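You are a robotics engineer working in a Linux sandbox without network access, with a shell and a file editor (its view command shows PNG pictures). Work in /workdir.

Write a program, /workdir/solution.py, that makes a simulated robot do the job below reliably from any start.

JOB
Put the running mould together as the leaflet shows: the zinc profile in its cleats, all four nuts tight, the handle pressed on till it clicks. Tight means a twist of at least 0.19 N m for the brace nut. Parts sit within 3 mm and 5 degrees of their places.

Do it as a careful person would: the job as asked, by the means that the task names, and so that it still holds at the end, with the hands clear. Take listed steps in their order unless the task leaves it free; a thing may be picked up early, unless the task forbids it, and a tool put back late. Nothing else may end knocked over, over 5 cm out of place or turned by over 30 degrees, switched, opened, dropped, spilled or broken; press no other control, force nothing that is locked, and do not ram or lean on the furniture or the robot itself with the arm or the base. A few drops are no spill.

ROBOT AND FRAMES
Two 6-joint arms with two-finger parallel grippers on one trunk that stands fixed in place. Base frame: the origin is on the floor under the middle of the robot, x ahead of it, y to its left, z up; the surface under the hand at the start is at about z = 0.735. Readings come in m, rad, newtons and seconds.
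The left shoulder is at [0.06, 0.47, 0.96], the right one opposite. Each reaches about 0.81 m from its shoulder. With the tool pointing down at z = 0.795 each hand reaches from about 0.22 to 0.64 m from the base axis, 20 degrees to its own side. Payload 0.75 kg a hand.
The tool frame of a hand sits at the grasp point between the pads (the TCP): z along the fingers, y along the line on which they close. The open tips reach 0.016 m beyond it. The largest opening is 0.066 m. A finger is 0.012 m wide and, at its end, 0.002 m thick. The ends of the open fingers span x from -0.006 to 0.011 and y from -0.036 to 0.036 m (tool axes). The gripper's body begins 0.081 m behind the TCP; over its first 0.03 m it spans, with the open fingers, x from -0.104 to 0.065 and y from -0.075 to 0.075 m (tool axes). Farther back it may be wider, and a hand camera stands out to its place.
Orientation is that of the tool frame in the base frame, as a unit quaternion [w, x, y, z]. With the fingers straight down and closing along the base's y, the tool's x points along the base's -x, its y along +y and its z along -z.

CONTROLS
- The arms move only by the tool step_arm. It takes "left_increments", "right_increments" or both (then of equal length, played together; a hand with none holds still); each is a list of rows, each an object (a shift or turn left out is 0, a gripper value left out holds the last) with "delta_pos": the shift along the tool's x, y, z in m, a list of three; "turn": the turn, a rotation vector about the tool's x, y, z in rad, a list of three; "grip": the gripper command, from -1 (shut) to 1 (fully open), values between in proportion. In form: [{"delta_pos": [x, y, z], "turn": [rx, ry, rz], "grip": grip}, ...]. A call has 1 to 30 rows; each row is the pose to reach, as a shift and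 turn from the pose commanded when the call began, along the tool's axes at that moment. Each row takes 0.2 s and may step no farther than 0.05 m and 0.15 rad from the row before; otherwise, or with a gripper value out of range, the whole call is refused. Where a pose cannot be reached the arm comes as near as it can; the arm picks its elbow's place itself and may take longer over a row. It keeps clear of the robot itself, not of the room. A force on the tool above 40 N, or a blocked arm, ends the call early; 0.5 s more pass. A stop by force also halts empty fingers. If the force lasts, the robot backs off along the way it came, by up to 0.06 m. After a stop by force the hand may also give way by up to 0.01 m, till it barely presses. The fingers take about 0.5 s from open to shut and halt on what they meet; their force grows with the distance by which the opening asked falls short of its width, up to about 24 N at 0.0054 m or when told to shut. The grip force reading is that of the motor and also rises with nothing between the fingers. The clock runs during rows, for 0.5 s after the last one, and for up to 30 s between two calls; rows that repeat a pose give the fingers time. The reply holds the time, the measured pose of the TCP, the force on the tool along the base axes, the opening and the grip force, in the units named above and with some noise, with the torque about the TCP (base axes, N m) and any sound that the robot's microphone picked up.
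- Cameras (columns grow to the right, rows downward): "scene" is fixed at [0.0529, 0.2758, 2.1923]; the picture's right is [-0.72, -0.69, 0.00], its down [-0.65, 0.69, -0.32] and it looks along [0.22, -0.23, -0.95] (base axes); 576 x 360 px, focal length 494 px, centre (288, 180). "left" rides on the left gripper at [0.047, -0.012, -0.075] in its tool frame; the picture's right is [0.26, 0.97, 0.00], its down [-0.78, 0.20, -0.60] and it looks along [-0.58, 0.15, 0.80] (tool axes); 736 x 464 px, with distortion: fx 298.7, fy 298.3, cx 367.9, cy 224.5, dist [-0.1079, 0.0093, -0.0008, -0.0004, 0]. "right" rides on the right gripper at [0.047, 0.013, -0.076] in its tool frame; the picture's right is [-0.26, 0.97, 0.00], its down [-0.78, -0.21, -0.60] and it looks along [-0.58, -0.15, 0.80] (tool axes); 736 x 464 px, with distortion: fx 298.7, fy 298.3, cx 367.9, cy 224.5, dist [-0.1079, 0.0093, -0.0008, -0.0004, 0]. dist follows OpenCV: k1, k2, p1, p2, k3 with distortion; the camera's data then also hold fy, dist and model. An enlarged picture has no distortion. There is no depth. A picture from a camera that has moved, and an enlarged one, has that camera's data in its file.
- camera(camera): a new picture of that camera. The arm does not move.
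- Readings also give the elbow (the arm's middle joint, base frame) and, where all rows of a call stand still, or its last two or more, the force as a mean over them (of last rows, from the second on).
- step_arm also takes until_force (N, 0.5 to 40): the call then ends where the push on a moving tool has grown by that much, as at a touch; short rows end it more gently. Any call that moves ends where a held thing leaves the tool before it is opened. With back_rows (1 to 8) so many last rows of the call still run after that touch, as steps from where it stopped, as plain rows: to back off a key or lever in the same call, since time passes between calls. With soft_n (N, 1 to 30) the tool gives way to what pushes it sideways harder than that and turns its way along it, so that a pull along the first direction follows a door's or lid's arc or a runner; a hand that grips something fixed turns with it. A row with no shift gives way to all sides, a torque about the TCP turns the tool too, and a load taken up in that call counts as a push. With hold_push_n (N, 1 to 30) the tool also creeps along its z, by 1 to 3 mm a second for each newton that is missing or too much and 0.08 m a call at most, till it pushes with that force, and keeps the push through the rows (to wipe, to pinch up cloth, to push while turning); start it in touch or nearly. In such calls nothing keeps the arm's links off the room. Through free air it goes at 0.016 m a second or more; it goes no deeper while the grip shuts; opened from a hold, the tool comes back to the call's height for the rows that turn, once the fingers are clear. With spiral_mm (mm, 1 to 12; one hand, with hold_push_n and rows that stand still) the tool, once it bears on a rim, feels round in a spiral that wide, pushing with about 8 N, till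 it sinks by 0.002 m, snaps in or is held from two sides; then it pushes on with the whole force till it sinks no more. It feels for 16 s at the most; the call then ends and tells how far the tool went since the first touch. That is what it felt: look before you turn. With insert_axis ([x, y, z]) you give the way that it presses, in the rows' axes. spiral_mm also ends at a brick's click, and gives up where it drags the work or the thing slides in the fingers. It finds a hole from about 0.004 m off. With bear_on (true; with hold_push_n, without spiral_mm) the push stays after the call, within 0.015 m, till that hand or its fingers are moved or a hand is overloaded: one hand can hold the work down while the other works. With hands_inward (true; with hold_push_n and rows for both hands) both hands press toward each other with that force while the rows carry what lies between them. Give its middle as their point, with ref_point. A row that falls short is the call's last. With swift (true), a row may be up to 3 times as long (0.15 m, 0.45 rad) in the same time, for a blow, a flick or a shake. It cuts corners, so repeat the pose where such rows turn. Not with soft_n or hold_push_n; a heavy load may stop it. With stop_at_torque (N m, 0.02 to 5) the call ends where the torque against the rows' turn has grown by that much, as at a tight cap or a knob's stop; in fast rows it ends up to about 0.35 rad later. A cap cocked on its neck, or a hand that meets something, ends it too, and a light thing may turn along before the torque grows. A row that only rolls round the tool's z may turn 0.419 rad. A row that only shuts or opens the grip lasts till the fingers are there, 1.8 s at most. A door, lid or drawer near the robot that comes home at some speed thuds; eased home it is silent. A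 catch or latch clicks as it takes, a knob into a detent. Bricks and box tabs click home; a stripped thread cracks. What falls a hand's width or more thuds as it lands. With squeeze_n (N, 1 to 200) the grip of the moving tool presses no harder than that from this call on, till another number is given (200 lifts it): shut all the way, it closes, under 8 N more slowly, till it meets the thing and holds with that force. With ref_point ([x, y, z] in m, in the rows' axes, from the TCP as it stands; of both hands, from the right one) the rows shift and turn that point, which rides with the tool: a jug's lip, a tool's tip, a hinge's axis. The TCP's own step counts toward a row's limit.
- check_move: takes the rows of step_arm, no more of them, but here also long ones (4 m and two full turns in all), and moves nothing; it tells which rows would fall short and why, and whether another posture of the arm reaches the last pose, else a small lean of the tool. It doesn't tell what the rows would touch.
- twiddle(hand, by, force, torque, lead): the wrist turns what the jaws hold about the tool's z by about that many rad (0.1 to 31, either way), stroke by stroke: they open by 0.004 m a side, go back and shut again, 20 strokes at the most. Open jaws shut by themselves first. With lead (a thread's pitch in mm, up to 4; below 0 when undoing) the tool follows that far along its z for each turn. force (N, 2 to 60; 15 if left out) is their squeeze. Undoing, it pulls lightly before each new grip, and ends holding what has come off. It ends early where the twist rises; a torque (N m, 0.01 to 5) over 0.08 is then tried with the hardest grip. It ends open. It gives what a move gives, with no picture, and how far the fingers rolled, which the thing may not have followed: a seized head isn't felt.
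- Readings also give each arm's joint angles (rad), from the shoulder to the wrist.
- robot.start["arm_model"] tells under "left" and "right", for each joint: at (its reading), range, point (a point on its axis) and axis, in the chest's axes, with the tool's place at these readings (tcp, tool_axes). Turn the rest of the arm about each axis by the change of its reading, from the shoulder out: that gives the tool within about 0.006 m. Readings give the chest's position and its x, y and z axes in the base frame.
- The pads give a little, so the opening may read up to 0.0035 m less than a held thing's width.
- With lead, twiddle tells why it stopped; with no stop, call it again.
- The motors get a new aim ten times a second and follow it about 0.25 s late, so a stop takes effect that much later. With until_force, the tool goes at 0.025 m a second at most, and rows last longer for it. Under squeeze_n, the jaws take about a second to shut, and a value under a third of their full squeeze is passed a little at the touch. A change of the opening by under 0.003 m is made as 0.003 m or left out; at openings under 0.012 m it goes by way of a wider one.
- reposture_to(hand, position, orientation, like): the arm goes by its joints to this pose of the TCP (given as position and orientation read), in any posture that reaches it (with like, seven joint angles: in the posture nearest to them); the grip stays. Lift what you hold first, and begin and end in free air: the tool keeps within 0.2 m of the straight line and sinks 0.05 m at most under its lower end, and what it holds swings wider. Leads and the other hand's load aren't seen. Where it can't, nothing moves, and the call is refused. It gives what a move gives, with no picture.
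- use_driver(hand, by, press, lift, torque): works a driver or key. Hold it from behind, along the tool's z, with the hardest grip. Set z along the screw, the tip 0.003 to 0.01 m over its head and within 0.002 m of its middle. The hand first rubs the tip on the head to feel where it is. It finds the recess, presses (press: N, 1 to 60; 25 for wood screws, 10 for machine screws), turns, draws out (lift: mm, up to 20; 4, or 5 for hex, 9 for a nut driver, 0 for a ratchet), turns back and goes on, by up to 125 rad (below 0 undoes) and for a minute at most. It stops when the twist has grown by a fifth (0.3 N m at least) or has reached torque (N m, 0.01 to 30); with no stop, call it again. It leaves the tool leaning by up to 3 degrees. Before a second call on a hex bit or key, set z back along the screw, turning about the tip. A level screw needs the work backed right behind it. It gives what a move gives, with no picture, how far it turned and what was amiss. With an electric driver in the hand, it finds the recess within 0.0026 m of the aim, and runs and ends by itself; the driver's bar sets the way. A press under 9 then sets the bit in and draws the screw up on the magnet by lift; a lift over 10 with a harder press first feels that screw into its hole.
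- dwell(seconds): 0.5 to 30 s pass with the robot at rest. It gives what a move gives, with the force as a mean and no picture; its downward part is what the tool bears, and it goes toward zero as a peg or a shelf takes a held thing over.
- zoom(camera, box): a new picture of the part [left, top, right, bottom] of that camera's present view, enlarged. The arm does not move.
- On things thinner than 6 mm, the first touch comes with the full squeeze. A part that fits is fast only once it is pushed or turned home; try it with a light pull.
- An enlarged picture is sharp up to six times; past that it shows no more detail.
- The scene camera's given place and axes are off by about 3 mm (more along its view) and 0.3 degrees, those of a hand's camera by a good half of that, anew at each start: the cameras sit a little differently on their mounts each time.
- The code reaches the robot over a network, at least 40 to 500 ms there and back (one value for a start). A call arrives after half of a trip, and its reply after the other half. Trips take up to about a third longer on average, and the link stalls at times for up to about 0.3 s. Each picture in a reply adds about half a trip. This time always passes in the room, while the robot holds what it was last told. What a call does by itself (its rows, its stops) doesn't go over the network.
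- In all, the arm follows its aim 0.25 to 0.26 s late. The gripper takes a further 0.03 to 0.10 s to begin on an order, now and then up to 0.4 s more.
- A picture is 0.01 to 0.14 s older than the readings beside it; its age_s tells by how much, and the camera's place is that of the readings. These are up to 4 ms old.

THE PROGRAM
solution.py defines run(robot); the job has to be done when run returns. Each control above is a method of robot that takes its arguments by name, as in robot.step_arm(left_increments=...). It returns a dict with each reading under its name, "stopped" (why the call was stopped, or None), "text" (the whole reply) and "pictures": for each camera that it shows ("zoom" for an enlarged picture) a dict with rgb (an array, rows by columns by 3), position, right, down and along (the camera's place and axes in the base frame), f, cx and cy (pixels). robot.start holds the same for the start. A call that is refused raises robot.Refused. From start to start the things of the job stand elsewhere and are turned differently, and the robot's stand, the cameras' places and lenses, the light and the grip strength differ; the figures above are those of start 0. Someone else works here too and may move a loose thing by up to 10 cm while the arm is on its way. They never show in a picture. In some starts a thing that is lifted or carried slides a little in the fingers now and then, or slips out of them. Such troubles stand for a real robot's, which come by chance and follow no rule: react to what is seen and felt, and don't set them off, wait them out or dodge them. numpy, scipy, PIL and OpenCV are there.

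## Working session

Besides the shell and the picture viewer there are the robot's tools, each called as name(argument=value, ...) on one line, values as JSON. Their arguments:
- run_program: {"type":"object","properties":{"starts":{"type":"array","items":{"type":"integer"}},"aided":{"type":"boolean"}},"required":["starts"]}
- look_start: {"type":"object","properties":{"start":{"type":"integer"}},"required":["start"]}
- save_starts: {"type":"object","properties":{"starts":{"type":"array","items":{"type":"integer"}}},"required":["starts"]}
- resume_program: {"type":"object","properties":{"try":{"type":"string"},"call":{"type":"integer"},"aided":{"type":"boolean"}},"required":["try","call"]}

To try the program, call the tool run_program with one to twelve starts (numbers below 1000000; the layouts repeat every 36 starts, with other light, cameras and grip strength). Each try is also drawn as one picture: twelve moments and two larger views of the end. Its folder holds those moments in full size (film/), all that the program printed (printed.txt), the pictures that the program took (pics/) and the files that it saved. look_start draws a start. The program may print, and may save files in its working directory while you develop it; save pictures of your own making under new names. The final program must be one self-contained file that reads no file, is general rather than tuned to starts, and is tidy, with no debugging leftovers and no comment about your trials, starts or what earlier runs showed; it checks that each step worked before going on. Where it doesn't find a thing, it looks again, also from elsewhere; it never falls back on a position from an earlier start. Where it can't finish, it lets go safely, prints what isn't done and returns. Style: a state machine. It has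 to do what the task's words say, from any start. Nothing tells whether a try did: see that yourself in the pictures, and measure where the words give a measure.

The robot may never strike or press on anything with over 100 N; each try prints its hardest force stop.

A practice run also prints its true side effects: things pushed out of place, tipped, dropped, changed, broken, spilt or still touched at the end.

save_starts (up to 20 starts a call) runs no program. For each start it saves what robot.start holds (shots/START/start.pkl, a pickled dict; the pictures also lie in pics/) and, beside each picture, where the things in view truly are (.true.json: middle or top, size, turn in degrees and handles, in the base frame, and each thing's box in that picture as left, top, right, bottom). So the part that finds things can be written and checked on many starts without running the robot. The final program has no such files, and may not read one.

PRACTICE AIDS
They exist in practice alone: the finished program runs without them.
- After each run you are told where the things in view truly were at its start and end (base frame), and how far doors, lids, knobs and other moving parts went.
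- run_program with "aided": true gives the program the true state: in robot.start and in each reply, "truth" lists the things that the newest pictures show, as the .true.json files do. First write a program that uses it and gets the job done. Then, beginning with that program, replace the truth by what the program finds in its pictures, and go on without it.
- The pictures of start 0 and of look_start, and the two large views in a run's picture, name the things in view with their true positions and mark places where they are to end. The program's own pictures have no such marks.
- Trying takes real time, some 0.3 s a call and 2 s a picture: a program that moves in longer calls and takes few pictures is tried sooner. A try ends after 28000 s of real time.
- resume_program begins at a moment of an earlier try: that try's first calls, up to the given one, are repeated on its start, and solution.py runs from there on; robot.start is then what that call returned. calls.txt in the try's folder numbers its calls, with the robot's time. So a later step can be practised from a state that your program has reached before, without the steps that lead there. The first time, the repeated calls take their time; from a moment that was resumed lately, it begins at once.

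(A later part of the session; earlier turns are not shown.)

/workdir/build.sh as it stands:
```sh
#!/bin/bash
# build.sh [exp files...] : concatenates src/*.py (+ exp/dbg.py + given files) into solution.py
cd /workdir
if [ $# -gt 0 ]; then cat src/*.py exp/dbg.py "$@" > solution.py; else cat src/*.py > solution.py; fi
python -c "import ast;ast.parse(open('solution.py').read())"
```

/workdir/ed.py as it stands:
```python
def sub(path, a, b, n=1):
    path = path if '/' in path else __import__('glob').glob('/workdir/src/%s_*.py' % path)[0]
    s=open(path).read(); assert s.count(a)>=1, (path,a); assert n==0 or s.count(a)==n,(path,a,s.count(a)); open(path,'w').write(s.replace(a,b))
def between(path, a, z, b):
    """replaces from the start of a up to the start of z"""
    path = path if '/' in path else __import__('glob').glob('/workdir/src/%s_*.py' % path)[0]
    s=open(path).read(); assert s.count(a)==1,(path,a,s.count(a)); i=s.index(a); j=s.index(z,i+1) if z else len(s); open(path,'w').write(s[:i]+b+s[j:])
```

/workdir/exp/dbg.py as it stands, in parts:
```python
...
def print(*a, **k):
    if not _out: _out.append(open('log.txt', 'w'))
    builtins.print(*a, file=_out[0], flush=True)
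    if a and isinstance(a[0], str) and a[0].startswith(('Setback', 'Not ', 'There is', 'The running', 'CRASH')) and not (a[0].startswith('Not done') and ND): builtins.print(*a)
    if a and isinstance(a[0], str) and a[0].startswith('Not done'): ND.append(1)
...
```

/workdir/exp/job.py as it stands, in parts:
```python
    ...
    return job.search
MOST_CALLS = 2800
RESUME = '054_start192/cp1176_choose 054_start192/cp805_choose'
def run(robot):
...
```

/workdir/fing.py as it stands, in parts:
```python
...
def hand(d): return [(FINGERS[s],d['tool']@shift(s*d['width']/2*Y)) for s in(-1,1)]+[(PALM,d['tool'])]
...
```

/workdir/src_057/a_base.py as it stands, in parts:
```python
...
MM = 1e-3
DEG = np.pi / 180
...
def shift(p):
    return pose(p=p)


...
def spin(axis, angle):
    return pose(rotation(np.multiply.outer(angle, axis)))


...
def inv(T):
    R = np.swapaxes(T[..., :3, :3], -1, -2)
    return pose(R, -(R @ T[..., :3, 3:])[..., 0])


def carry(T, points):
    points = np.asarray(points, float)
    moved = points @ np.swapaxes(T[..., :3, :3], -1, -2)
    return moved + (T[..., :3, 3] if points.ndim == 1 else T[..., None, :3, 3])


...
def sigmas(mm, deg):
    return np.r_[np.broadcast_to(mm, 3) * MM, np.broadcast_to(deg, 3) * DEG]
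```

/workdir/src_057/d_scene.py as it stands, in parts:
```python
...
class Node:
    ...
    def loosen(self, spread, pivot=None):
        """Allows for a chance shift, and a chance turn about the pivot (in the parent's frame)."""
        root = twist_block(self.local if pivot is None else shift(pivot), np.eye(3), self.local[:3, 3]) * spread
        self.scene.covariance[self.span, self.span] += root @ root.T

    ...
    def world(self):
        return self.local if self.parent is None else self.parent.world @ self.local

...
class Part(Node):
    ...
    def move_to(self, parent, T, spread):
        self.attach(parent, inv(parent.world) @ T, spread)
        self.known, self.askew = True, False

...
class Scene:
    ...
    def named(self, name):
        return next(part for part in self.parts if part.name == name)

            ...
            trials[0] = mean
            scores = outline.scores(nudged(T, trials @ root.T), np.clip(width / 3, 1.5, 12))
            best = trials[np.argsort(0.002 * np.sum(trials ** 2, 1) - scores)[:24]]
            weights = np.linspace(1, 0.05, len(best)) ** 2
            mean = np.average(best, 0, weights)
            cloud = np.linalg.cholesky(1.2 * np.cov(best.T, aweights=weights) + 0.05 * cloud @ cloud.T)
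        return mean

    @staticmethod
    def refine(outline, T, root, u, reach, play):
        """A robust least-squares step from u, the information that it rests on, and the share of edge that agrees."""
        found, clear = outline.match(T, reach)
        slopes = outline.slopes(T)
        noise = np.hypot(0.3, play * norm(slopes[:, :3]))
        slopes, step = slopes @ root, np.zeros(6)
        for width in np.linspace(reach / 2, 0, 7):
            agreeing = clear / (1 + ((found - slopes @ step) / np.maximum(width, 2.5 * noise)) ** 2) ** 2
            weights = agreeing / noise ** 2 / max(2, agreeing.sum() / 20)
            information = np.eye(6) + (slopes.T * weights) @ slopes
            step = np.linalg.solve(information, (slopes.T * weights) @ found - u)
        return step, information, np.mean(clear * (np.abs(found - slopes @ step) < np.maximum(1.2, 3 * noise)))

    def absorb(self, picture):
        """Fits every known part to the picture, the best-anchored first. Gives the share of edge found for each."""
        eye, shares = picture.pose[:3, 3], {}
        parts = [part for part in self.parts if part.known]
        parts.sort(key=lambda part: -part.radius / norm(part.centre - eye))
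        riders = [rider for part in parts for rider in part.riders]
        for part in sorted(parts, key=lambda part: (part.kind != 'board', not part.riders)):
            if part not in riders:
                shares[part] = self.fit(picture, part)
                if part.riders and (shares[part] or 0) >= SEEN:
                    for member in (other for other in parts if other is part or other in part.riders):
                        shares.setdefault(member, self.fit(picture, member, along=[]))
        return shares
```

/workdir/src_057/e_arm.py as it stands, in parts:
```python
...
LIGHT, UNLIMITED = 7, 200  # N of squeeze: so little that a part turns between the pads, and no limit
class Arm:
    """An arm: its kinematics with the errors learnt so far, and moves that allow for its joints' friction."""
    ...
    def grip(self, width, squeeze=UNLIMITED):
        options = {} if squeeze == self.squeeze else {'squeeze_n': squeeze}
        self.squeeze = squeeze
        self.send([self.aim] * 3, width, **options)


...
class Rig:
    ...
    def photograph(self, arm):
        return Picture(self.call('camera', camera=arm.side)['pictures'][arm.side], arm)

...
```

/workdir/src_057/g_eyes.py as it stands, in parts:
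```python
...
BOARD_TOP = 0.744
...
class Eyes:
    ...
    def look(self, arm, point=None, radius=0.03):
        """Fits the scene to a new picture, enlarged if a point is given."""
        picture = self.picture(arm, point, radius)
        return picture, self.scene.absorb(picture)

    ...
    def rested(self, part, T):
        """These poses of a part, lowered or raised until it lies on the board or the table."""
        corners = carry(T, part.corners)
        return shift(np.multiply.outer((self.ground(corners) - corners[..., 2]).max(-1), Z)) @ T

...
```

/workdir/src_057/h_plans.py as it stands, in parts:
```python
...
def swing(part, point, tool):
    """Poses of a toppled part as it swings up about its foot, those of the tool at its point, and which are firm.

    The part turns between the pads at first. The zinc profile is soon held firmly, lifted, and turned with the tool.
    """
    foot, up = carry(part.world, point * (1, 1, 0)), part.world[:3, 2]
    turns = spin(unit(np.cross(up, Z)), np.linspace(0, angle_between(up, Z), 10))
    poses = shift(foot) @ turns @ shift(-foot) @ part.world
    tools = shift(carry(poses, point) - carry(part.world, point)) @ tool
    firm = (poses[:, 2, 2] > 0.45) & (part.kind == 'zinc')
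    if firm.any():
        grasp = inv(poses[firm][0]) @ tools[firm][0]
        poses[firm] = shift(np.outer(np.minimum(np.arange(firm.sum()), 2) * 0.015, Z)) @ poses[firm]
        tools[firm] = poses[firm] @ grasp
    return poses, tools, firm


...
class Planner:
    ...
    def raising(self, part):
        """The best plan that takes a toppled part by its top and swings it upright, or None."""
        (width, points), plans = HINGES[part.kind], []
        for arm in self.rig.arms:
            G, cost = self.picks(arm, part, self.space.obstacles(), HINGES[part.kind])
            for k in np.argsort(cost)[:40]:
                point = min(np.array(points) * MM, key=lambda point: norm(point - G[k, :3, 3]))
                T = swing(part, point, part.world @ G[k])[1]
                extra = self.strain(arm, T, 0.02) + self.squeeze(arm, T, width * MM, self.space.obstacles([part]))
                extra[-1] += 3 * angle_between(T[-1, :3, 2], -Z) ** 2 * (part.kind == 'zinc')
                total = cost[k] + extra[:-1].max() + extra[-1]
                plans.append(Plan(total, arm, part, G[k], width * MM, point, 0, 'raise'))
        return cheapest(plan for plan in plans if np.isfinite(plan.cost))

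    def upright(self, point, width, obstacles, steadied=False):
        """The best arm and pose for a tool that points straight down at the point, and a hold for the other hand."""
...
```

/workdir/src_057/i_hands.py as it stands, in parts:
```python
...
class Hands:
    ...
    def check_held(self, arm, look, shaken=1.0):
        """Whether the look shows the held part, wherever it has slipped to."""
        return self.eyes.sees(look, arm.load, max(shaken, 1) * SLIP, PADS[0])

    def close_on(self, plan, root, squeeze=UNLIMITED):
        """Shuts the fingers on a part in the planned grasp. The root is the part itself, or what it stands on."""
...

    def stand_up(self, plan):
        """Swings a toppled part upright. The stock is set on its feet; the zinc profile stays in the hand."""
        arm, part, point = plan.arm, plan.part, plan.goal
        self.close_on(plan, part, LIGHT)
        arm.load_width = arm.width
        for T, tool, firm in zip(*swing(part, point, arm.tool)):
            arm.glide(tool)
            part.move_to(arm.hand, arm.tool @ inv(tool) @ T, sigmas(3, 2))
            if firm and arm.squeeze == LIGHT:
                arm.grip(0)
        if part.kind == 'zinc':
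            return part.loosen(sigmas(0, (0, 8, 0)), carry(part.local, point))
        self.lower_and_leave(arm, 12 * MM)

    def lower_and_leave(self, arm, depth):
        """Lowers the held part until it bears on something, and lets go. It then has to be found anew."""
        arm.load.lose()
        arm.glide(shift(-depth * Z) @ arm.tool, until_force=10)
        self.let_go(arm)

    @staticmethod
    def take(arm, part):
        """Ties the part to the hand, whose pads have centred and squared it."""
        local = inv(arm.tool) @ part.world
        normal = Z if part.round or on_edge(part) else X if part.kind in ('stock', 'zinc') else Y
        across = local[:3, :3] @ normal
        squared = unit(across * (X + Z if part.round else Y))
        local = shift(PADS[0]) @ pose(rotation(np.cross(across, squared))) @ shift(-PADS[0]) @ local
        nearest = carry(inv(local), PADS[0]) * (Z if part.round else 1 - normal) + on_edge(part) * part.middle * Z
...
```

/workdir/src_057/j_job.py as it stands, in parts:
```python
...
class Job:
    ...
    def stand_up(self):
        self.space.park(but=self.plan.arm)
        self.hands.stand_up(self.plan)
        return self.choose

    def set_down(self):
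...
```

View /tmp/m.png

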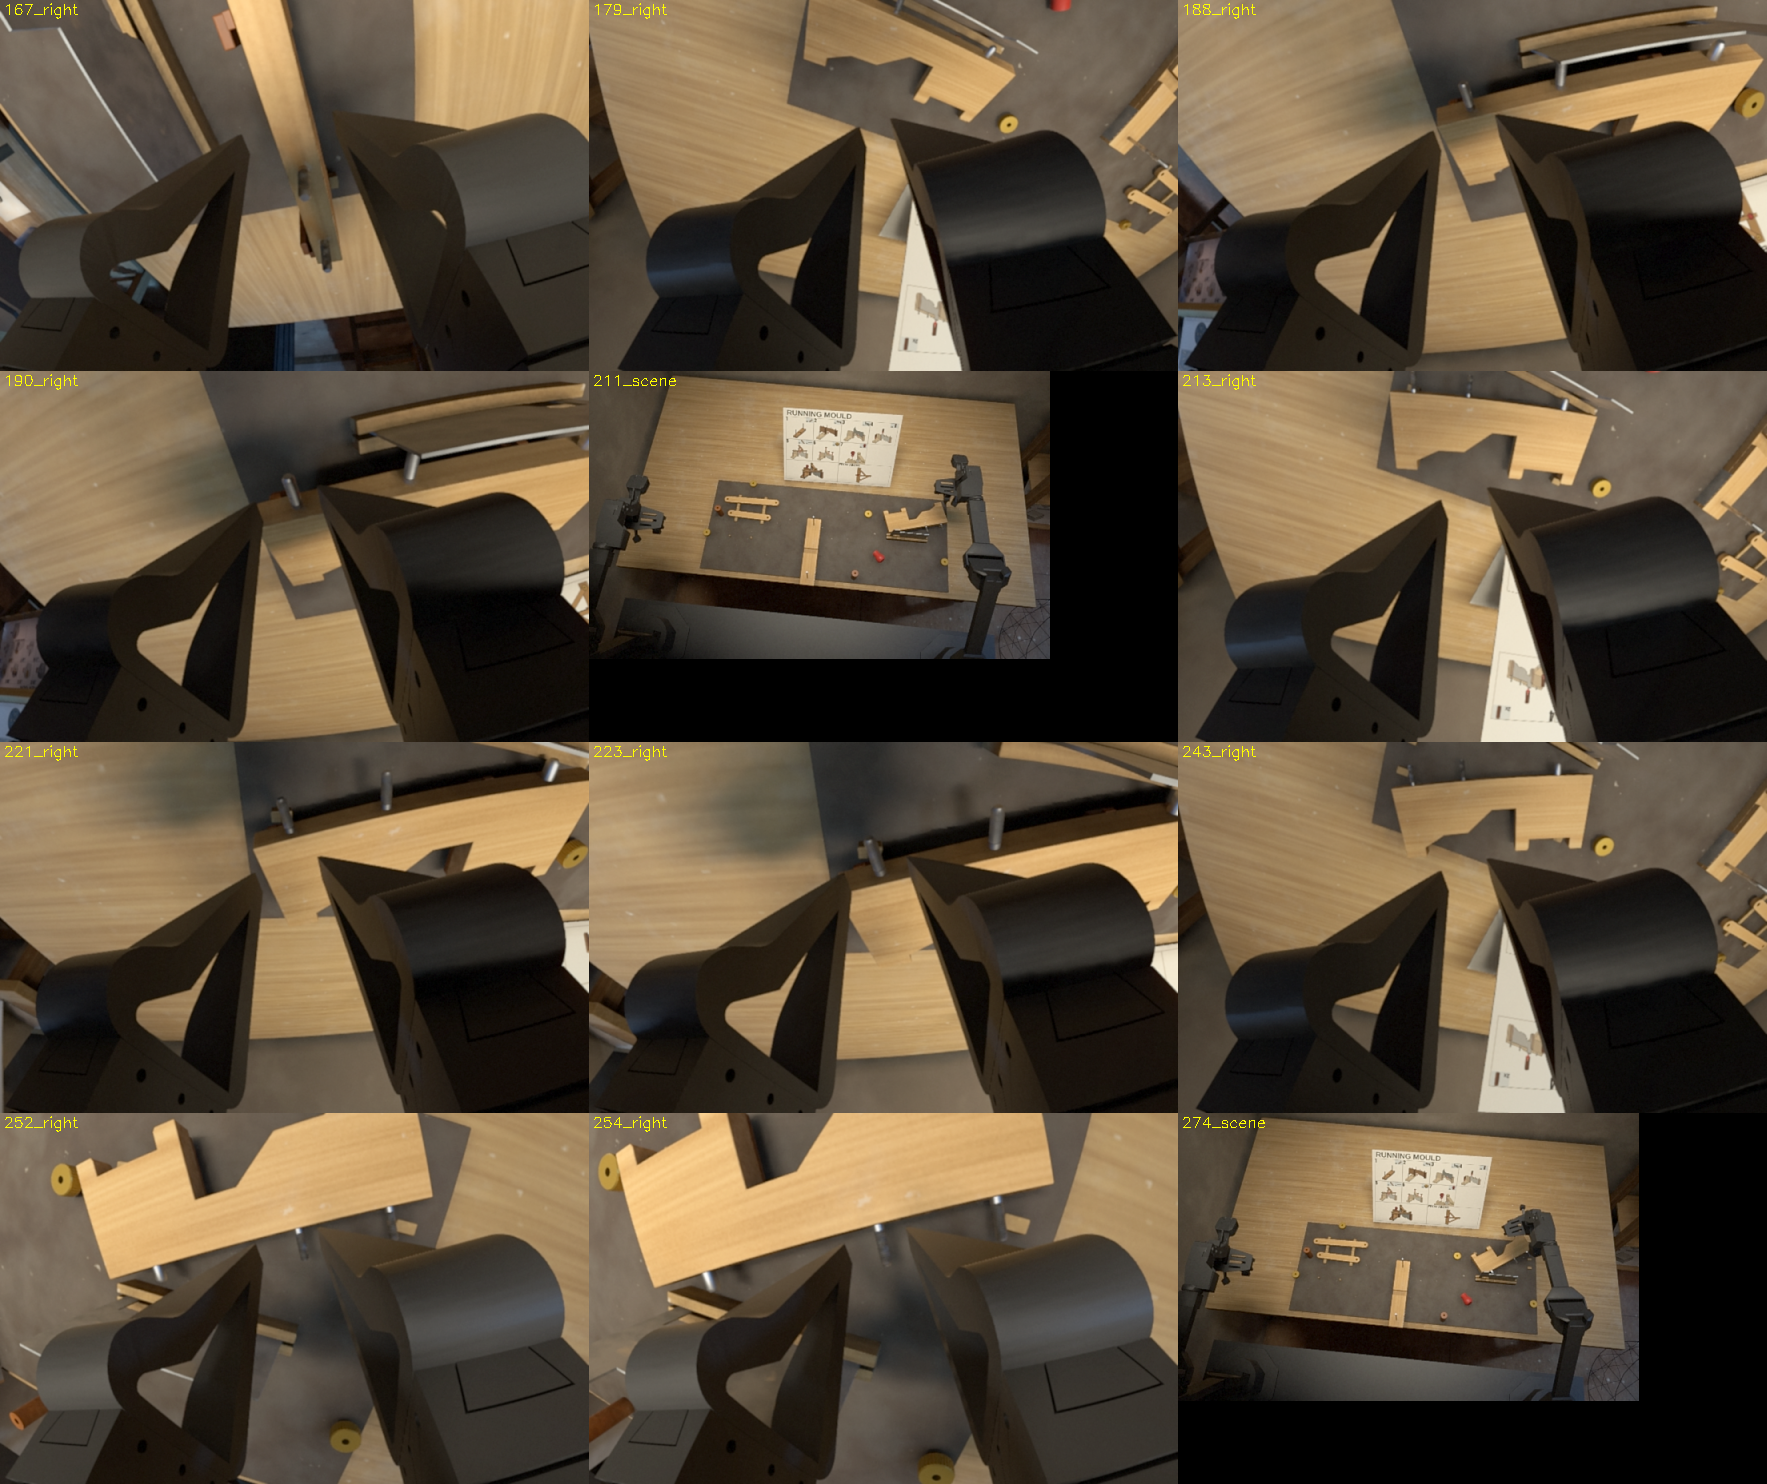

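```bash
cd /workdir && grep -n "def levelled" -A8 src/a_base.py; grep -n "def sigmas" -A6 src/a_base.py; grep -n "def nudged" -A8 src/a_base.py; grep -n "def offset" -A6 src/a_base.py; grep -A12 "PLAN raise.*stock" runs/035_start71/log.txt | cut -c1-200 | head -40; ls runs/057_start277/*.pkl; sed -n 1,81p exp/dbg.py
```

```text
84:def levelled(T):
85-    """T turned about its origin, the shortest way, until its z is vertical."""
86-    up = Z if T[2, 2] > 0 else -Z
87-    return nudged(T, np.r_[0, 0, 0, unit(np.cross(T[:3, 2], up)) * angle_between(T[:3, 2], up)])
88-
89-
90-def heading(T):
91-    return np.arctan2(T[..., 1, 0], T[..., 0, 0])
92-
98:def sigmas(mm, deg):
99-    return np.r_[np.broadcast_to(mm, 3) * MM, np.broadcast_to(deg, 3) * DEG]
100-
62:def nudged(T, x):
63-    """T shifted by x[:3] and turned by x[3:] about its own origin, both along the outer axes."""
64-    return pose(rotation(x[..., 3:]) @ T[..., :3, :3], T[..., :3, 3] + x[..., :3])
65-
66-
67-def offset(T, goal):
68-    """The nudge that takes T to the goal."""
69-    return np.concatenate([goal[..., :3, 3] - T[..., :3, 3], turn_of(goal @ inv(T))], -1)
70-
67:def offset(T, goal):
68-    """The nudge that takes T to the goal."""
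69-    return np.concatenate([goal[..., :3, 3] - T[..., :3, 3], turn_of(goal @ inv(T))], -1)
70-
71-
72-def norm(v):
73-    return np.linalg.norm(v, axis=-1)
   PLAN raise stock right 0.5 [   0. -158.   97.] slant 1 [2.5 0.  9. ]
== stand_up call 199 t 355 cpu 44
      pic 202 r f298 boar:0.88 stoc:0.86 zinc:0.23 nut:0.82 hand:0.96
      pic 204 r f298 boar:0.93 stoc:0.88 zinc:0.23 nut:0.91
   closed stand_up 211 62.6 5.2
      pic 222 r f298 boar:0.75 stoc:0.16 leaf:0.46 hand:0.80
   hangs [ 638.2 -361.5  840.9] tilt 27 w 4.9
== choose call 222 t 414 cpu 46
   PLAN ferry stock by right cost 1.6 from [ 665.6 -291.1  796.3] tilt 27 to [ 536.3 -456.8  744.2] slants 2 28 w 4.9
== set_down call 222 t 414 cpu 46
   [226] NEWPLACE leaflet [852. -28. 868.] -101.0 0
      pic 226 r f298 boar:0.87 stoc:0.16 leaf:0.23 long:1.00 shor:1.00 nut:0.93 nut:0.23
      pic 229 r f298 boar:0.86 stoc:0.08 leaf:0.72 zinc:0.06 long:0.96 shor:0.95 hand:1.00 nut:0.95
--
   PLAN raise stock right 7.0 [   0. -158.   97.] slant 32 [ 2.5  0.  18.5]
== stand_up call 243 t 452 cpu 135
      pic 246 r f298 boar:0.99 leaf:0.23 stoc:0.81 slip:0.81 hand:0.01 nut:0.83
      pic 248 r f298 boar:0.99 leaf:0.46 stoc:0.77 slip:0.88 hand:0.03 nut:0.84
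   at 255 close_on:2045 < g:2781 < stand_up:2058 < stand_up:2518
Setback in stand_up: the fingers did not get hold of the stock
== recover call 255 t 499 cpu 135
== choose call 257 t 503 cpu 135
   PLAN raise stock right 7.6 [   0. -158.   97.] slant 30 [ 2.5  0.  18.5]
== stand_up call 257 t 503 cpu 136
      pic 260 r f298 boar:0.96 leaf:0.23 stoc:0.69 slip:0.82 zinc:0.92 hand:0.01 nut:0.82
      pic 262 r f298 boar:0.98 leaf:0.50 stoc:0.84 slip:0.85 hand:0.01 nut:0.95
   at 269 close_on:2045 < g:2781 < stand_up:2058 < stand_up:2518
Setback in stand_up: the fingers did not get hold of the stock
== recover call 269 t 516 cpu 136
== choose call 271 t 520 cpu 136
   PLAN raise stock right 7.6 [   0. -158.   97.] slant 30 [ 2.5  0.  18.5]
== stand_up call 271 t 520 cpu 136
   [274] NEWPLACE stock [ 694. -308.  758.] 155.0 90
      pic 274 r f298 boar:0.98 leaf:0.23 stoc:0.88 slip:0.89 hand:0.01 nut:0.83
      pic 276 r f298 boar:1.00 leaf:0.48 stoc:0.83 slip:0.86 hand:0.00 nut:0.83
   at 276 close_on:2033 < g:2781 < stand_up:2058 < stand_up:2518
Setback in stand_up: the stock has moved
== recover call 276 t 524 cpu 137
== choose call 278 t 529 cpu 137
   PLAN raise stock right 5.8 [   0. -158.   97.] slant 23 [ 2.5  0.  12.5]
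runs/057_start277/cp0_choose.pkl
runs/057_start277/cp108_choose.pkl
runs/057_start277/cp120_set_down.pkl
runs/057_start277/cp132_choose.pkl
runs/057_start277/cp144_recover.pkl
runs/057_start277/cp146_choose.pkl
runs/057_start277/cp146_search.pkl
runs/057_start277/cp153_choose.pkl
runs/057_start277/cp178_choose.pkl
runs/057_start277/cp178_search.pkl
runs/057_start277/cp184_choose.pkl
runs/057_start277/cp206_choose.pkl
runs/057_start277/cp206_search.pkl
runs/057_start277/cp212_choose.pkl
runs/057_start277/cp237_choose.pkl
runs/057_start277/cp84_choose.pkl
runs/057_start277/cp96_set_down.pkl
runs/057_start277/frames.pkl

# ======================= development hooks
import pickle, time, os, sys, copy, builtins, traceback
np.set_printoptions(precision=1, suppress=True, linewidth=190)
_out = []
def print(*a, **k):
    if not _out: _out.append(open('log.txt', 'w'))
    builtins.print(*a, file=_out[0], flush=True)
    if a and isinstance(a[0], str) and a[0].startswith(('Setback', 'Not ', 'There is', 'The running', 'CRASH')) and not (a[0].startswith('Not done') and ND): builtins.print(*a)
    if a and isinstance(a[0], str) and a[0].startswith('Not done'): ND.append(1)
ND = []
class Tap:
    def __init__(s, robot):
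        s.robot, s.start, s.Refused, s.n, s.truth, s.places = robot, robot.start, robot.Refused, 0, [], []
        s.note(robot.start, True)
    def note(s, o, first=False):
        s.t = o.get('time', getattr(s, 't', 0))
        if 'left_position' in o: s.tools = np.array([o['left_position'], o['right_position']])
        if o.get('truth') and o.get('pictures'):
            s.truth = o['truth']
            for t in s.truth:
                c = np.array(t['centre'])
                if not any(n == t['name'] and norm(c - p) < .008 for n, p in s.places):
                    s.places.append((t['name'], c))
                    if not first and norm(s.tools - c).min() > .12: print('   [%d] NEWPLACE' % s.n, t['name'], c * 1000, t['yaw'], t['tilt'])
    def __getattr__(s, name):
        def f(**kw):
            try: o = getattr(s.robot, name)(**kw)
            except s.Refused as e:
                print('   [%d] REFUSED %s: %s' % (s.n, name, e)); raise
            s.n += 1; s.note(o); s.made = s.__dict__.get('made', 0) + 1
            if s.made > MOST_CALLS: raise RuntimeError('too many calls')
            if o.get('stopped'): print('   [%d] STOPPED %s: %s' % (s.n, name, o['stopped']))
            extra = [l for l in o.get('text', '').split('\n') if 'sound' in l or 'heard' in l]
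            if extra: print('   [%d] SOUND' % s.n, extra)
            return o
        return f
def overlay(pic, scene, name, only=None):
    im = (255 * (pic.rgb[:, :, ::-1] / 255.) ** .75).astype(np.uint8).copy()
    for part in scene.parts:
        if part.known and (only is None or part in only):
            o = scene.outline(pic, [part], 500)
            if len(o):
                f, c = o.match(part.world, 3)
                for (u, v), ok in zip(o.place(part.world)[0], (np.abs(f) < 1.3) & (c > .5)):
                    im[int(round(v)), int(round(u))] = (0, 255, 0) if ok else (255, 0, 255)
    im = im[::-1, ::-1].copy()
    if name: cv2.imwrite(name, im, [cv2.IMWRITE_JPEG_QUALITY, 90])
    return im
_absorb = Scene.absorb
DRAW = True
_frames = []
def freeze(scene, picture):
    idx = lambda o: None if o is None else scene.members.index(o)
    return dict(cov=scene.covariance.astype(np.float32), n=scene.arms[0].rig.robot.n, side=picture.arm.side,
                nodes=[(idx(m.parent), m.local, getattr(m, 'known', None)) if isinstance(m, Node) else (m.errors, m.q, m.remainder, m.width, m.shoulder, m.lens_place) for m in scene.members],
                pic={k: getattr(picture, k) for k in ('size', 'focal', 'centre', 'lens', 'mount')})
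def absorb(self, picture, *a, **k):
    robot = self.arms[0].rig.robot; n = robot.n
    if not _frames: _frames.append(open('frames.pkl', 'wb'))
    pickle.dump(freeze(self, picture), _frames[0]); _frames[0].flush()
    r = _absorb(self, picture, *a, **k)
    print('      pic %d %s f%d' % (n, picture.arm.side[0], picture.focal[0]), ' '.join('%s:%.2f' % (p.name.replace(' ', '')[:4], s) for p, s in r.items() if s is not None))
    sl = self.named('slipper')
    for t in robot.truth:
        if t['name'] == 'slipper' and sl.known and not sl.held:
            d = (heading(sl.world) / DEG - 90 - t['yaw'] + 90) % 180 - 90
            if abs(d) > 3.5: print('   [%d] YAWOFF %.1f' % (n, d))
    if DRAW: overlay(picture, self, 'o%04d.jpg' % n)
    return r
Scene.absorb = absorb
def make(robot):
    scene = kit_scene(); rig = Rig(robot, scene); space = Space(rig, scene)
    return scene, rig, space, Eyes(rig, scene, space)
def checkpoint(job, state):
    rig = job.rig; robot = rig.robot; rig.robot = None
    class P(pickle.Pickler):
        def persistent_id(s, o):
            if isinstance(o, type) and globals().get(o.__name__) is o and o.__module__ == Scene.__module__: return o.__name__
    for arm in rig.arms: arm.view.blurred = {}
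    P(open('cp%d_%s.pkl' % (robot.n, state), 'wb')).dump(job); rig.robot = robot
```

```bash
cd /workdir && python - <<'E'
from ed import *
sub('i', '''            return part.loosen(sigmas(0, (0, 8, 0)), carry(part.local, point))
        self.lower_and_leave(arm, 12 * MM)
''', '''            return part.loosen(sigmas(0, (0, 8, 0)), carry(part.local, point))
        self.straighten(arm, point)
        self.lower_and_leave(arm, 12 * MM)

    def straighten(self, arm, point):
        """Takes a firm hold, and turns the tool about the line between its pads till the part is seen to be upright."""
        part = arm.load
        arm.grip(0)
        for doubt in (15, 8, 5, 5):
            part.loosen(sigmas(1, (3, doubt, 3)), carry(part.local, point))
            seen, lean = self.check_held(arm, self.eyes.look(arm)), np.arcsin(part.world[2, 0])
            if not seen or abs(lean) < 3 * DEG:
                break
            T = part.world @ shift(point) @ spin(Y, lean) @ shift(-point)
            rise = max(self.eyes.rested(part, T)[2, 3] - T[2, 3], 0)
            arm.glide(shift(rise * Z) @ T @ inv(part.local))
''')
sub('/workdir/exp/job.py', "RESUME = '054_start192/cp1176_choose 054_start192/cp805_choose'", '''RESUME = '057_start277/cp153_choose 057_start277/cp184_choose 057_start277/cp212_choose'
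_glide = Arm.glide
def glide(self, *a, **k):
    r = _glide(self, *a, **k); by = sys._getframe(1).f_code.co_name
    if SWING and by in ('stand_up', 'straighten', 'lower_and_leave'):
        self.rig.photograph(self); s = self.scene.named('stock')
        print('   swing', by, self.rig.robot.n, 'est', s.centre / MM, 'lean %.0f sag %.0f' % tuple(np.arcsin(s.world[2, :2]) / DEG), 'w %.1f' % (self.width / MM), 'TRUE', [(np.array(t['centre']) / MM, t['yaw'], t['tilt']) for t in self.rig.robot.truth if 'stock' in t['name']])
    return r
Arm.glide = glide
SWING = True''')
sub('/workdir/exp/job.py', "MOST_CALLS = 2800", "MOST_CALLS = 70")
E
./build.sh exp/job.py
```

```text
(no output)
```

resume_program(try="057_start277", call=153, aided=true)

```text
start 277: the program ran to its end; ended at 501 s after 71 calls; force stops 0; side effects: none; picture: runs/058_start277/film.png
truly, at the start (base frame, m): stock middle [0.586, -0.36, 0.797], turned -90.0 degrees; zinc profile middle [0.506, -0.335, 0.795], turned -90.0 degrees; pillar middle [0.536, 0.371, 0.774], turned -95.0 degrees; long brace middle [0.595, 0.26, 0.757], turned -89.0 degrees; pillar middle [0.447, -0.086, 0.774], turned -78.0 degrees; short brace middle [0.535, 0.26, 0.757], turned -92.0 degrees; brace nut middle [0.453, 0.407, 0.752], turned 81.0 degrees; brace nut middle [0.671, 0.267, 0.752], turned 69.0 degrees; brace nut middle [0.587, -0.188, 0.752], turned -77.0 degrees; brace nut middle [0.427, -0.473, 0.752], turned 35.0 degrees; red handle middle [0.423, -0.234, 0.758], turned -49.0 degrees; slipper middle [0.495, 0.03, 0.797], turned -90.0 degrees; running mould work board middle [0.5, -0.04, 0.749], turned -90.0 degrees
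truly, at the end (base frame, m): stock middle [0.653, -0.292, 0.757], turned 53.0 degrees; zinc profile middle [0.503, -0.335, 0.795], turned -90.0 degrees; pillar middle [0.536, 0.371, 0.774], turned -95.0 degrees; long brace middle [0.595, 0.26, 0.757], turned -89.0 degrees; pillar middle [0.341, -0.15, 0.774], turned -162.0 degrees; short brace middle [0.535, 0.26, 0.757], turned -92.0 degrees; brace nut middle [0.453, 0.407, 0.752], turned 81.0 degrees; brace nut middle [0.671, 0.267, 0.752], turned 69.0 degrees; brace nut middle [0.587, -0.188, 0.752], turned -77.0 degrees; brace nut middle [0.427, -0.473, 0.752], turned 35.0 degrees; red handle middle [0.423, -0.234, 0.758], turned -49.0 degrees; running mould work board middle [0.5, -0.04, 0.749], turned -90.0 degrees; slipper middle [0.418, 0.014, 0.797], turned -90.0 degrees
Setback in stand_up: out of the right hand's reach
Setback in fit: the stock slipped out of the fingers
CRASH cap
```

```bash
cd /workdir && cut -c1-200 runs/058_start277/log.txt | head -80; ls runs/058_start277/o*.jpg | head -20
```

```text
RESUME 057_start277/cp153_choose
== choose call 153 t 341 cpu 1
   PLAN raise stock right 0.6 [   0. -158.   97.] slant 1 [2.5 0.  9. ]
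== stand_up call 153 t 341 cpu 1
   [156] NEWPLACE running mould work board [500. -40. 749.] -90.0 0
      pic 156 r f298 boar:0.91 stoc:0.86 zinc:0.63 nut:0.76
      pic 158 r f298 boar:0.90 stoc:0.91 zinc:0.70
   grip 163 w 5.3 tips [ 519.3 -449.9  788.3] f [-7.4 -0.2  2.2]
   closed stand_up 163 62.8 5.3
   swing stand_up 165 est [ 557.1 -362.   777. ] lean 68 sag 1 w 5.3 TRUE [(array([ 551., -363.,  777.]), -89.0, 67)]
   swing stand_up 167 est [ 561.7 -362.4  787.7] lean 68 sag 1 w 5.3 TRUE [(array([ 553., -363.,  783.]), -88.0, 64)]
   swing stand_up 169 est [ 565.  -362.4  791. ] lean 60 sag 1 w 5.3 TRUE [(array([ 557., -363.,  788.]), -87.0, 62)]
   swing stand_up 171 est [ 570.1 -362.   796.6] lean 52 sag 1 w 5.3 TRUE [(array([ 561., -363.,  793.]), -85.0, 60)]
   swing stand_up 173 est [ 575.3 -361.7  799.9] lean 45 sag 1 w 5.3 TRUE [(array([ 566., -363.,  797.]), -83.0, 56)]
   swing stand_up 175 est [ 581.1 -361.3  803.2] lean 37 sag 1 w 5.5 TRUE [(array([ 571., -362.,  801.]), -81.0, 52)]
   swing stand_up 177 est [ 587.8 -360.9  806.3] lean 29 sag 1 w 5.5 TRUE [(array([ 577., -362.,  804.]), -78.0, 47)]
   swing stand_up 179 est [ 594.5 -361.4  807.4] lean 22 sag 0 w 5.7 TRUE [(array([ 583., -363.,  806.]), -76.0, 43)]
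   [181] NEWPLACE leaflet [809. -57. 868.] -89.0 0
   swing stand_up 181 est [ 601.6 -361.5  808.8] lean 15 sag 0 w 5.9 TRUE [(array([ 589., -363.,  808.]), -73.0, 41)]
   swing stand_up 183 est [ 607.8 -361.5  808.6] lean 7 sag 0 w 6.1 TRUE [(array([ 595., -363.,  808.]), -72.0, 35)]
      pic 185 r f298 boar:0.59 stoc:0.49 leaf:0.23
   at 185 glide:834 < glide:3047 < straighten:2213 < stand_up:2199 < stand_up:2711
Setback in stand_up: out of the right hand's reach
== recover call 185 t 378 cpu 2
== choose call 186 t 381 cpu 2
   PLAN fit stock by right cost 0.6 from [ 596.6 -298.   794.5] tilt 20 to [424.7  14.8 745. ] slants 1 22 w 4.6
== fit call 186 t 381 cpu 2
   [187] STOPPED step_arm: stopped in row 18 (right hand): the held thing left the tool; the commanded pose is now the measured one
   at 187 send:787 < send:3019 < follow:826 < travel:1063 < hover:2120 < approach:2364 < fit:2734
Setback in fit: the stock slipped out of the fingers
== recover call 187 t 386 cpu 2
== choose call 188 t 388 cpu 2
== search call 188 t 388 cpu 2
   [191] NEWPLACE stock [ 653. -292.  757.] 53.0 90
   [191] NEWPLACE slipper [418.  14. 797.] -90.0 0
   [191] NEWPLACE leaflet [824. -53. 868.] -85.0 0
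      pic 191 r f298 boar:0.71 leaf:0.23 slip:0.84 nut:0.94
      pic 193 r f298 boar:0.92 slip:0.77 zinc:0.68 long:0.84 shor:0.83 hand:0.98 nut:0.90 nut:0.70 nut:0.89
      pic 195 r f298 boar:0.89 leaf:0.02 slip:0.47 pill:1.00 hand:1.00 nut:0.79
      pic 198 l f298 boar:0.99 leaf:0.23 slip:0.90 long:1.00 shor:1.00 pill:1.00 pill:1.00 nut:0.82 nut:0.96
      pic 200 l f298 boar:0.94 leaf:0.23 slip:0.86 long:0.82 shor:0.89 zinc:0.55 pill:1.00 hand:0.85 nut:0.83 nut:0.94 nut:0.74
      pic 202 l f298 boar:0.82 leaf:0.23 long:0.99 slip:1.00 shor:1.00 nut:0.89
      pic 202 l f298 boar:0.82 leaf:0.23 long:0.99 slip:1.00 shor:1.00 nut:0.89
      pic 202 l f298 boar:0.82 leaf:0.23 long:0.99 slip:1.00 shor:1.00 nut:0.89
      pic 202 l f298 boar:0.82 leaf:0.23 long:0.99 slip:1.00 shor:1.00 nut:0.89
      pic 202 l f298 boar:0.82 leaf:0.23 long:0.99 slip:1.00 shor:1.00 nut:0.89
      pic 204 l f298 boar:0.99 long:0.95 shor:0.99 pill:0.89
      pic 206 l f298 boar:0.99 leaf:0.23 slip:1.00 long:0.82 shor:0.90 pill:1.00 nut:0.82
      pic 208 l f298 boar:0.99 leaf:0.05 slip:1.00 long:0.89 shor:0.91 pill:1.00 nut:0.98 hand:0.58 nut:0.92
      pic 210 l f298 boar:0.95 leaf:0.23 long:0.97 shor:0.84 nut:0.96
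      pic 212 l f298 boar:0.77 leaf:0.04 slip:0.91 shor:0.92 pill:0.87 nut:0.92
      pic 212 l f298 boar:0.77 leaf:0.04 slip:0.91 shor:0.92 pill:0.87 nut:0.92
      pic 212 l f298 boar:0.77 leaf:0.04 slip:0.91 shor:0.92 pill:0.87 nut:0.92
      pic 212 l f298 boar:0.77 leaf:0.04 slip:0.91 shor:0.92 pill:0.87 nut:0.92
      pic 212 l f298 boar:0.77 leaf:0.04 slip:0.91 shor:0.92 pill:0.87 nut:0.92
      pic 215 r f298 boar:0.82 leaf:0.23 slip:0.75 zinc:0.70 pill:0.99 hand:0.99 nut:0.94 nut:1.00
      pic 215 r f298 boar:0.82 leaf:0.23 slip:0.75 zinc:0.70 pill:0.99 hand:0.99 nut:0.94 nut:1.00
      pic 215 r f298 boar:0.82 leaf:0.23 slip:0.75 zinc:0.70 pill:0.99 hand:0.99 nut:0.94 nut:1.00
      pic 215 r f298 boar:0.82 leaf:0.23 slip:0.75 zinc:0.70 pill:0.99 hand:0.99 nut:0.94 nut:1.00
      pic 215 r f298 boar:0.82 leaf:0.23 slip:0.75 zinc:0.70 pill:0.99 hand:0.99 nut:0.94 nut:1.00
      pic 217 r f298 boar:0.94 leaf:0.23 slip:0.81 zinc:0.73 long:0.90 shor:0.93 pill:0.89 hand:0.99 pill:0.82 nut:0.94 nut:0.80 nut:0.88
      pic 219 r f298 boar:0.86 leaf:0.23 slip:0.86 nut:0.86
      pic 219 r f298 boar:0.86 leaf:0.23 slip:0.86 nut:0.86
      pic 219 r f298 boar:0.86 leaf:0.23 slip:0.86 nut:0.86
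      pic 219 r f298 boar:0.86 leaf:0.23 slip:0.86 nut:0.86
      pic 219 r f298 boar:0.86 leaf:0.23 slip:0.86 nut:0.86
      pic 221 r f298 boar:0.68 leaf:0.06 nut:1.00
      pic 221 r f298 boar:0.68 leaf:0.06 nut:1.00
      pic 221 r f298 boar:0.68 leaf:0.06 nut:1.00
      pic 221 r f298 boar:0.68 leaf:0.06 nut:1.00
      pic 221 r f298 boar:0.68 leaf:0.06 nut:1.00
      pic 223 r f298 boar:0.83 leaf:0.05 zinc:0.74 hand:0.99 nut:0.99 nut:0.96
      pic 223 r f298 boar:0.83 leaf:0.05 zinc:0.74 hand:0.99 nut:0.99 nut:0.96
      pic 223 r f298 boar:0.83 leaf:0.05 zinc:0.74 hand:0.99 nut:0.99 nut:0.96
      pic 223 r f298 boar:0.83 leaf:0.05 zinc:0.74 hand:0.99 nut:0.99 nut:0.96
      pic 223 r f298 boar:0.83 leaf:0.05 zinc:0.74 hand:0.99 nut:0.99 nut:0.96
CRASH cap
END call 224 t 501 cpu 97 mem 246
runs/058_start277/o0156.jpg
runs/058_start277/o0158.jpg
runs/058_start277/o0185.jpg
runs/058_start277/o0191.jpg
runs/058_start277/o0193.jpg
runs/058_start277/o0195.jpg
runs/058_start277/o0198.jpg
runs/058_start277/o0200.jpg
runs/058_start277/o0202.jpg
runs/058_start277/o0204.jpg
runs/058_start277/o0206.jpg
runs/058_start277/o0208.jpg
runs/058_start277/o0210.jpg
runs/058_start277/o0212.jpg
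runs/058_start277/o0215.jpg
runs/058_start277/o0217.jpg
runs/058_start277/o0219.jpg
runs/058_start277/o0221.jpg
runs/058_start277/o0223.jpg
```

```bash
cd /workdir && python - <<'E'
from ed import *
sub('h', '''    tools = shift(carry(poses, point) - carry(part.world, point)) @ tool
''', '''    if part.kind == 'stock':  # its feet have to bear on the board, or they would be dragged along
        lifted = carry(poses, part.corners)[..., 2].min(1) - BOARD_TOP + 2 * MM
        poses = shift(-np.outer(np.minimum(lifted, (carry(poses, point) - carry(part.world, point))[:, 2]), Z)) @ poses
    tools = shift(carry(poses, point) - carry(part.world, point)) @ tool
''')
sub('h', "total = cost[k] + extra[:-1].max() + extra[-1]", "total = cost[k] + extra[:-1].max() + extra[-1] + 80 * abs(point - part.middle)[1]")
sub('i', '''        self.straighten(arm, point)
''', '')
sub('j', '''        self.hands.stand_up(self.plan)
''', '''        self.hands.stand_up(self.plan)
        self.searches = 0
''')
sub('/workdir/exp/job.py', "MOST_CALLS = 70", "MOST_CALLS = 42")
E
./build.sh exp/job.py
```

```text
(no output)
```

resume_program(try="057_start277", call=184, aided=true)

```text
start 277: the program ran to its end; ended at 475 s after 43 calls; force stops 0; side effects: none; picture: runs/059_start277/film.png
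truly, at the start (base frame, m): stock middle [0.586, -0.36, 0.797], turned -90.0 degrees; zinc profile middle [0.506, -0.335, 0.795], turned -90.0 degrees; pillar middle [0.536, 0.371, 0.774], turned -95.0 degrees; long brace middle [0.595, 0.26, 0.757], turned -89.0 degrees; pillar middle [0.447, -0.086, 0.774], turned -78.0 degrees; short brace middle [0.535, 0.26, 0.757], turned -92.0 degrees; brace nut middle [0.453, 0.407, 0.752], turned 81.0 degrees; brace nut middle [0.671, 0.267, 0.752], turned 69.0 degrees; brace nut middle [0.587, -0.188, 0.752], turned -77.0 degrees; brace nut middle [0.427, -0.473, 0.752], turned 35.0 degrees; red handle middle [0.423, -0.234, 0.758], turned -49.0 degrees; slipper middle [0.495, 0.03, 0.797], turned -90.0 degrees; running mould work board middle [0.5, -0.04, 0.749], turned -90.0 degrees
truly, at the end (base frame, m): stock middle [0.625, -0.343, 0.797], turned -63.0 degrees; zinc profile middle [0.503, -0.335, 0.795], turned -90.0 degrees; pillar middle [0.536, 0.371, 0.774], turned -95.0 degrees; long brace middle [0.595, 0.26, 0.757], turned -89.0 degrees; pillar middle [0.341, -0.15, 0.774], turned -162.0 degrees; short brace middle [0.535, 0.26, 0.757], turned -92.0 degrees; brace nut middle [0.453, 0.407, 0.752], turned 81.0 degrees; brace nut middle [0.671, 0.267, 0.752], turned 69.0 degrees; brace nut middle [0.587, -0.188, 0.752], turned -77.0 degrees; brace nut middle [0.427, -0.473, 0.752], turned 35.0 degrees; red handle middle [0.42, -0.23, 0.758], turned -48.0 degrees
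CRASH cap
```

```bash
cd /workdir && cut -c1-200 runs/059_start277/log.txt | head -50
```

```text
RESUME 057_start277/cp184_choose
== choose call 184 t 421 cpu 0
   PLAN raise stock right 4.0 [   0. -100.   97.] slant 6 [ 2.5  0.  12.5]
== stand_up call 184 t 421 cpu 1
   [187] NEWPLACE running mould work board [500. -40. 749.] -90.0 0
   [187] NEWPLACE leaflet [809. -57. 868.] -89.0 0
   [187] NEWPLACE slipper [418.  14. 797.] -90.0 0
      pic 187 r f298 boar:0.90 stoc:0.78 zinc:0.66
      pic 189 r f298 boar:0.91 stoc:0.81 zinc:0.65
   grip 196 w 5.3 tips [ 546.9 -405.8  767.6] f [-1.1 -0.3  1.2]
   closed stand_up 196 62.8 5.3
   swing stand_up 198 est [ 580.1 -364.8  766.3] lean 87 sag 1 w 5.3 TRUE [(array([ 574., -366.,  766.]), -74.0, 87)]
   swing stand_up 200 est [ 581.4 -364.3  773.5] lean 87 sag 1 w 5.5 TRUE [(array([ 575., -365.,  769.]), -74.0, 80)]
   swing stand_up 202 est [ 583.8 -363.6  779.2] lean 77 sag 1 w 5.5 TRUE [(array([ 577., -365.,  775.]), -74.0, 71)]
   swing stand_up 204 est [ 588.1 -362.7  785.1] lean 68 sag 1 w 5.5 TRUE [(array([ 580., -364.,  781.]), -74.0, 61)]
   swing stand_up 206 est [ 593.2 -360.9  789.5] lean 58 sag 1 w 5.5 TRUE [(array([ 585., -362.,  786.]), -73.0, 53)]
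   swing stand_up 208 est [ 599.3 -359.3  793.1] lean 48 sag 0 w 5.5 TRUE [(array([ 590., -360.,  791.]), -72.0, 45)]
   swing stand_up 210 est [ 606.8 -357.   795.3] lean 38 sag 0 w 5.7 TRUE [(array([ 597., -357.,  794.]), -69.0, 39)]
   swing stand_up 212 est [ 614.4 -354.4  795.5] lean 29 sag 0 w 5.7 TRUE [(array([ 605., -353.,  796.]), -66.0, 34)]
   swing stand_up 214 est [ 623.3 -349.8  794.6] lean 19 sag 0 w 5.9 TRUE [(array([ 616., -348.,  795.]), -63.0, 30)]
   swing stand_up 216 est [ 633.1 -344.4  797.1] lean 10 sag 0 w 5.7 TRUE [(array([ 624., -344.,  796.]), -61.0, 20)]
   [217] STOPPED step_arm: stopped in row 3 (right hand): the force on the tool changed by as much as was asked; the commanded pose now lies on the row's line, as far along as the tool got
   swing lower_and_leave 218 est [ 625.9 -346.5  797.1] lean -0 sag 0 w 5.5 TRUE [(array([ 623., -344.,  797.]), -63.0, 18)]
   TRUE [([0.625, -0.343, 0.797], -63.0, 14)]
   hangs [ 625.9 -346.5  797.1] tilt 0 w 18.5
== choose call 221 t 463 cpu 2
== search call 221 t 463 cpu 2
      pic 224 r f298 boar:0.68 leaf:0.73 zinc:0.23 slip:0.73 long:0.94 shor:0.83 nut:0.82
      pic 226 r f298 boar:0.63 leaf:1.00 zinc:0.82 nut:0.90
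CRASH cap
END call 227 t 475 cpu 2 mem 133
```

```bash
cd /workdir && python - <<'E'
from ed import *
between('i', '    def stand_up(self, plan):', '    def lower_and_leave', '''    @staticmethod
    def swing_up(arm, point):
        part = arm.load
        for T, tool, firm in zip(*swing(part, point, arm.tool)):
            arm.glide(tool)
            part.move_to(arm.hand, arm.tool @ inv(tool) @ T, sigmas(3, 2))
            if firm and arm.squeeze == LIGHT:
                arm.grip(0)
        part.loosen(sigmas(0, (0, 8, 0)), carry(part.local, point))

    def stand_up(self, plan):
        """Swings a toppled part upright. The stock is set on its feet; the zinc profile stays in the hand."""
        arm, part, point = plan.arm, plan.part, plan.goal
        self.close_on(plan, part, LIGHT)
        part.move_to(arm.hand, part.world, sigmas(1, 1))
        arm.load_width = arm.width
        self.swing_up(arm, point)
        if part.kind == 'zinc':
            return
        for _ in range(3):  # its feet slide unless it bears on them, so it may still lean
            arm.glide(shift(-3 * MM * Z) @ arm.tool)
            part.loosen(sigmas(0, (2, 9, 9)), carry(part.local, point))
            if not self.check_held(arm, self.eyes.look(arm)) or part.world[2, 2] > np.cos(5 * DEG):
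                break
            self.swing_up(arm, point)
        self.lower_and_leave(arm, 12 * MM)

''')
sub('/workdir/exp/job.py', "by in ('stand_up', 'straighten', 'lower_and_leave')", "by in ('stand_up', 'swing_up', 'lower_and_leave')")
sub('/workdir/exp/job.py', "MOST_CALLS = 42", "MOST_CALLS = 85")
E
./build.sh exp/job.py
```

```text
(no output)
```

resume_program(try="057_start277", call=184, aided=true)

```text
start 277: the program ran to its end; ended at 471 s after 50 calls; force stops 0; side effects: horse stock is still touched; picture: runs/060_start277/film.png
truly, at the start (base frame, m): stock middle [0.586, -0.36, 0.797], turned -90.0 degrees; zinc profile middle [0.506, -0.335, 0.795], turned -90.0 degrees; pillar middle [0.536, 0.371, 0.774], turned -95.0 degrees; long brace middle [0.595, 0.26, 0.757], turned -89.0 degrees; pillar middle [0.447, -0.086, 0.774], turned -78.0 degrees; short brace middle [0.535, 0.26, 0.757], turned -92.0 degrees; brace nut middle [0.453, 0.407, 0.752], turned 81.0 degrees; brace nut middle [0.671, 0.267, 0.752], turned 69.0 degrees; brace nut middle [0.587, -0.188, 0.752], turned -77.0 degrees; brace nut middle [0.427, -0.473, 0.752], turned 35.0 degrees; red handle middle [0.423, -0.234, 0.758], turned -49.0 degrees; slipper middle [0.495, 0.03, 0.797], turned -90.0 degrees; running mould work board middle [0.5, -0.04, 0.749], turned -90.0 degrees
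truly, at the end (base frame, m): stock middle [0.637, -0.337, 0.798], turned -61.0 degrees; zinc profile middle [0.503, -0.335, 0.795], turned -90.0 degrees; pillar middle [0.536, 0.371, 0.774], turned -95.0 degrees; long brace middle [0.595, 0.26, 0.757], turned -89.0 degrees; pillar middle [0.341, -0.15, 0.774], turned -162.0 degrees; short brace middle [0.535, 0.26, 0.757], turned -92.0 degrees; brace nut middle [0.453, 0.407, 0.752], turned 81.0 degrees; brace nut middle [0.671, 0.267, 0.752], turned 69.0 degrees; brace nut middle [0.587, -0.188, 0.752], turned -77.0 degrees; red handle middle [0.42, -0.23, 0.758], turned -48.0 degrees; leaflet middle [0.809, -0.057, 0.868], turned -89.0 degrees; running mould work board middle [0.5, -0.04, 0.749], turned -90.0 degrees
Setback in stand_up: out of the right hand's reach
Setback in recover: out of the right hand's reach
Setback in recover: out of the right hand's reach
Setback in recover: out of the right hand's reach
Setback in recover: out of the right hand's reach
Setback in recover: out of the right hand's reach
Setback in recover: out of the right hand's reach
Setback in recover: out of the right hand's reach
Setback in recover: out of the right hand's reach
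Setback in recover: out of the right hand's reach
Setback in recover: out of the right hand's reach
Setback in recover: out of the right hand's reach
Setback in recover: out of the right hand's reach
Setback in recover: out of the right hand's reach
Setback in recover: out of the right hand's reach
Setback in recover: out of the right hand's reach
Setback in recover: out of the right hand's reach
Setback in give_up: out of the right hand's reach
Setback in give_up: out of the right hand's reach
Setback in give_up: out of the right hand's reach
Not done: the stock in the slipper's groove
```

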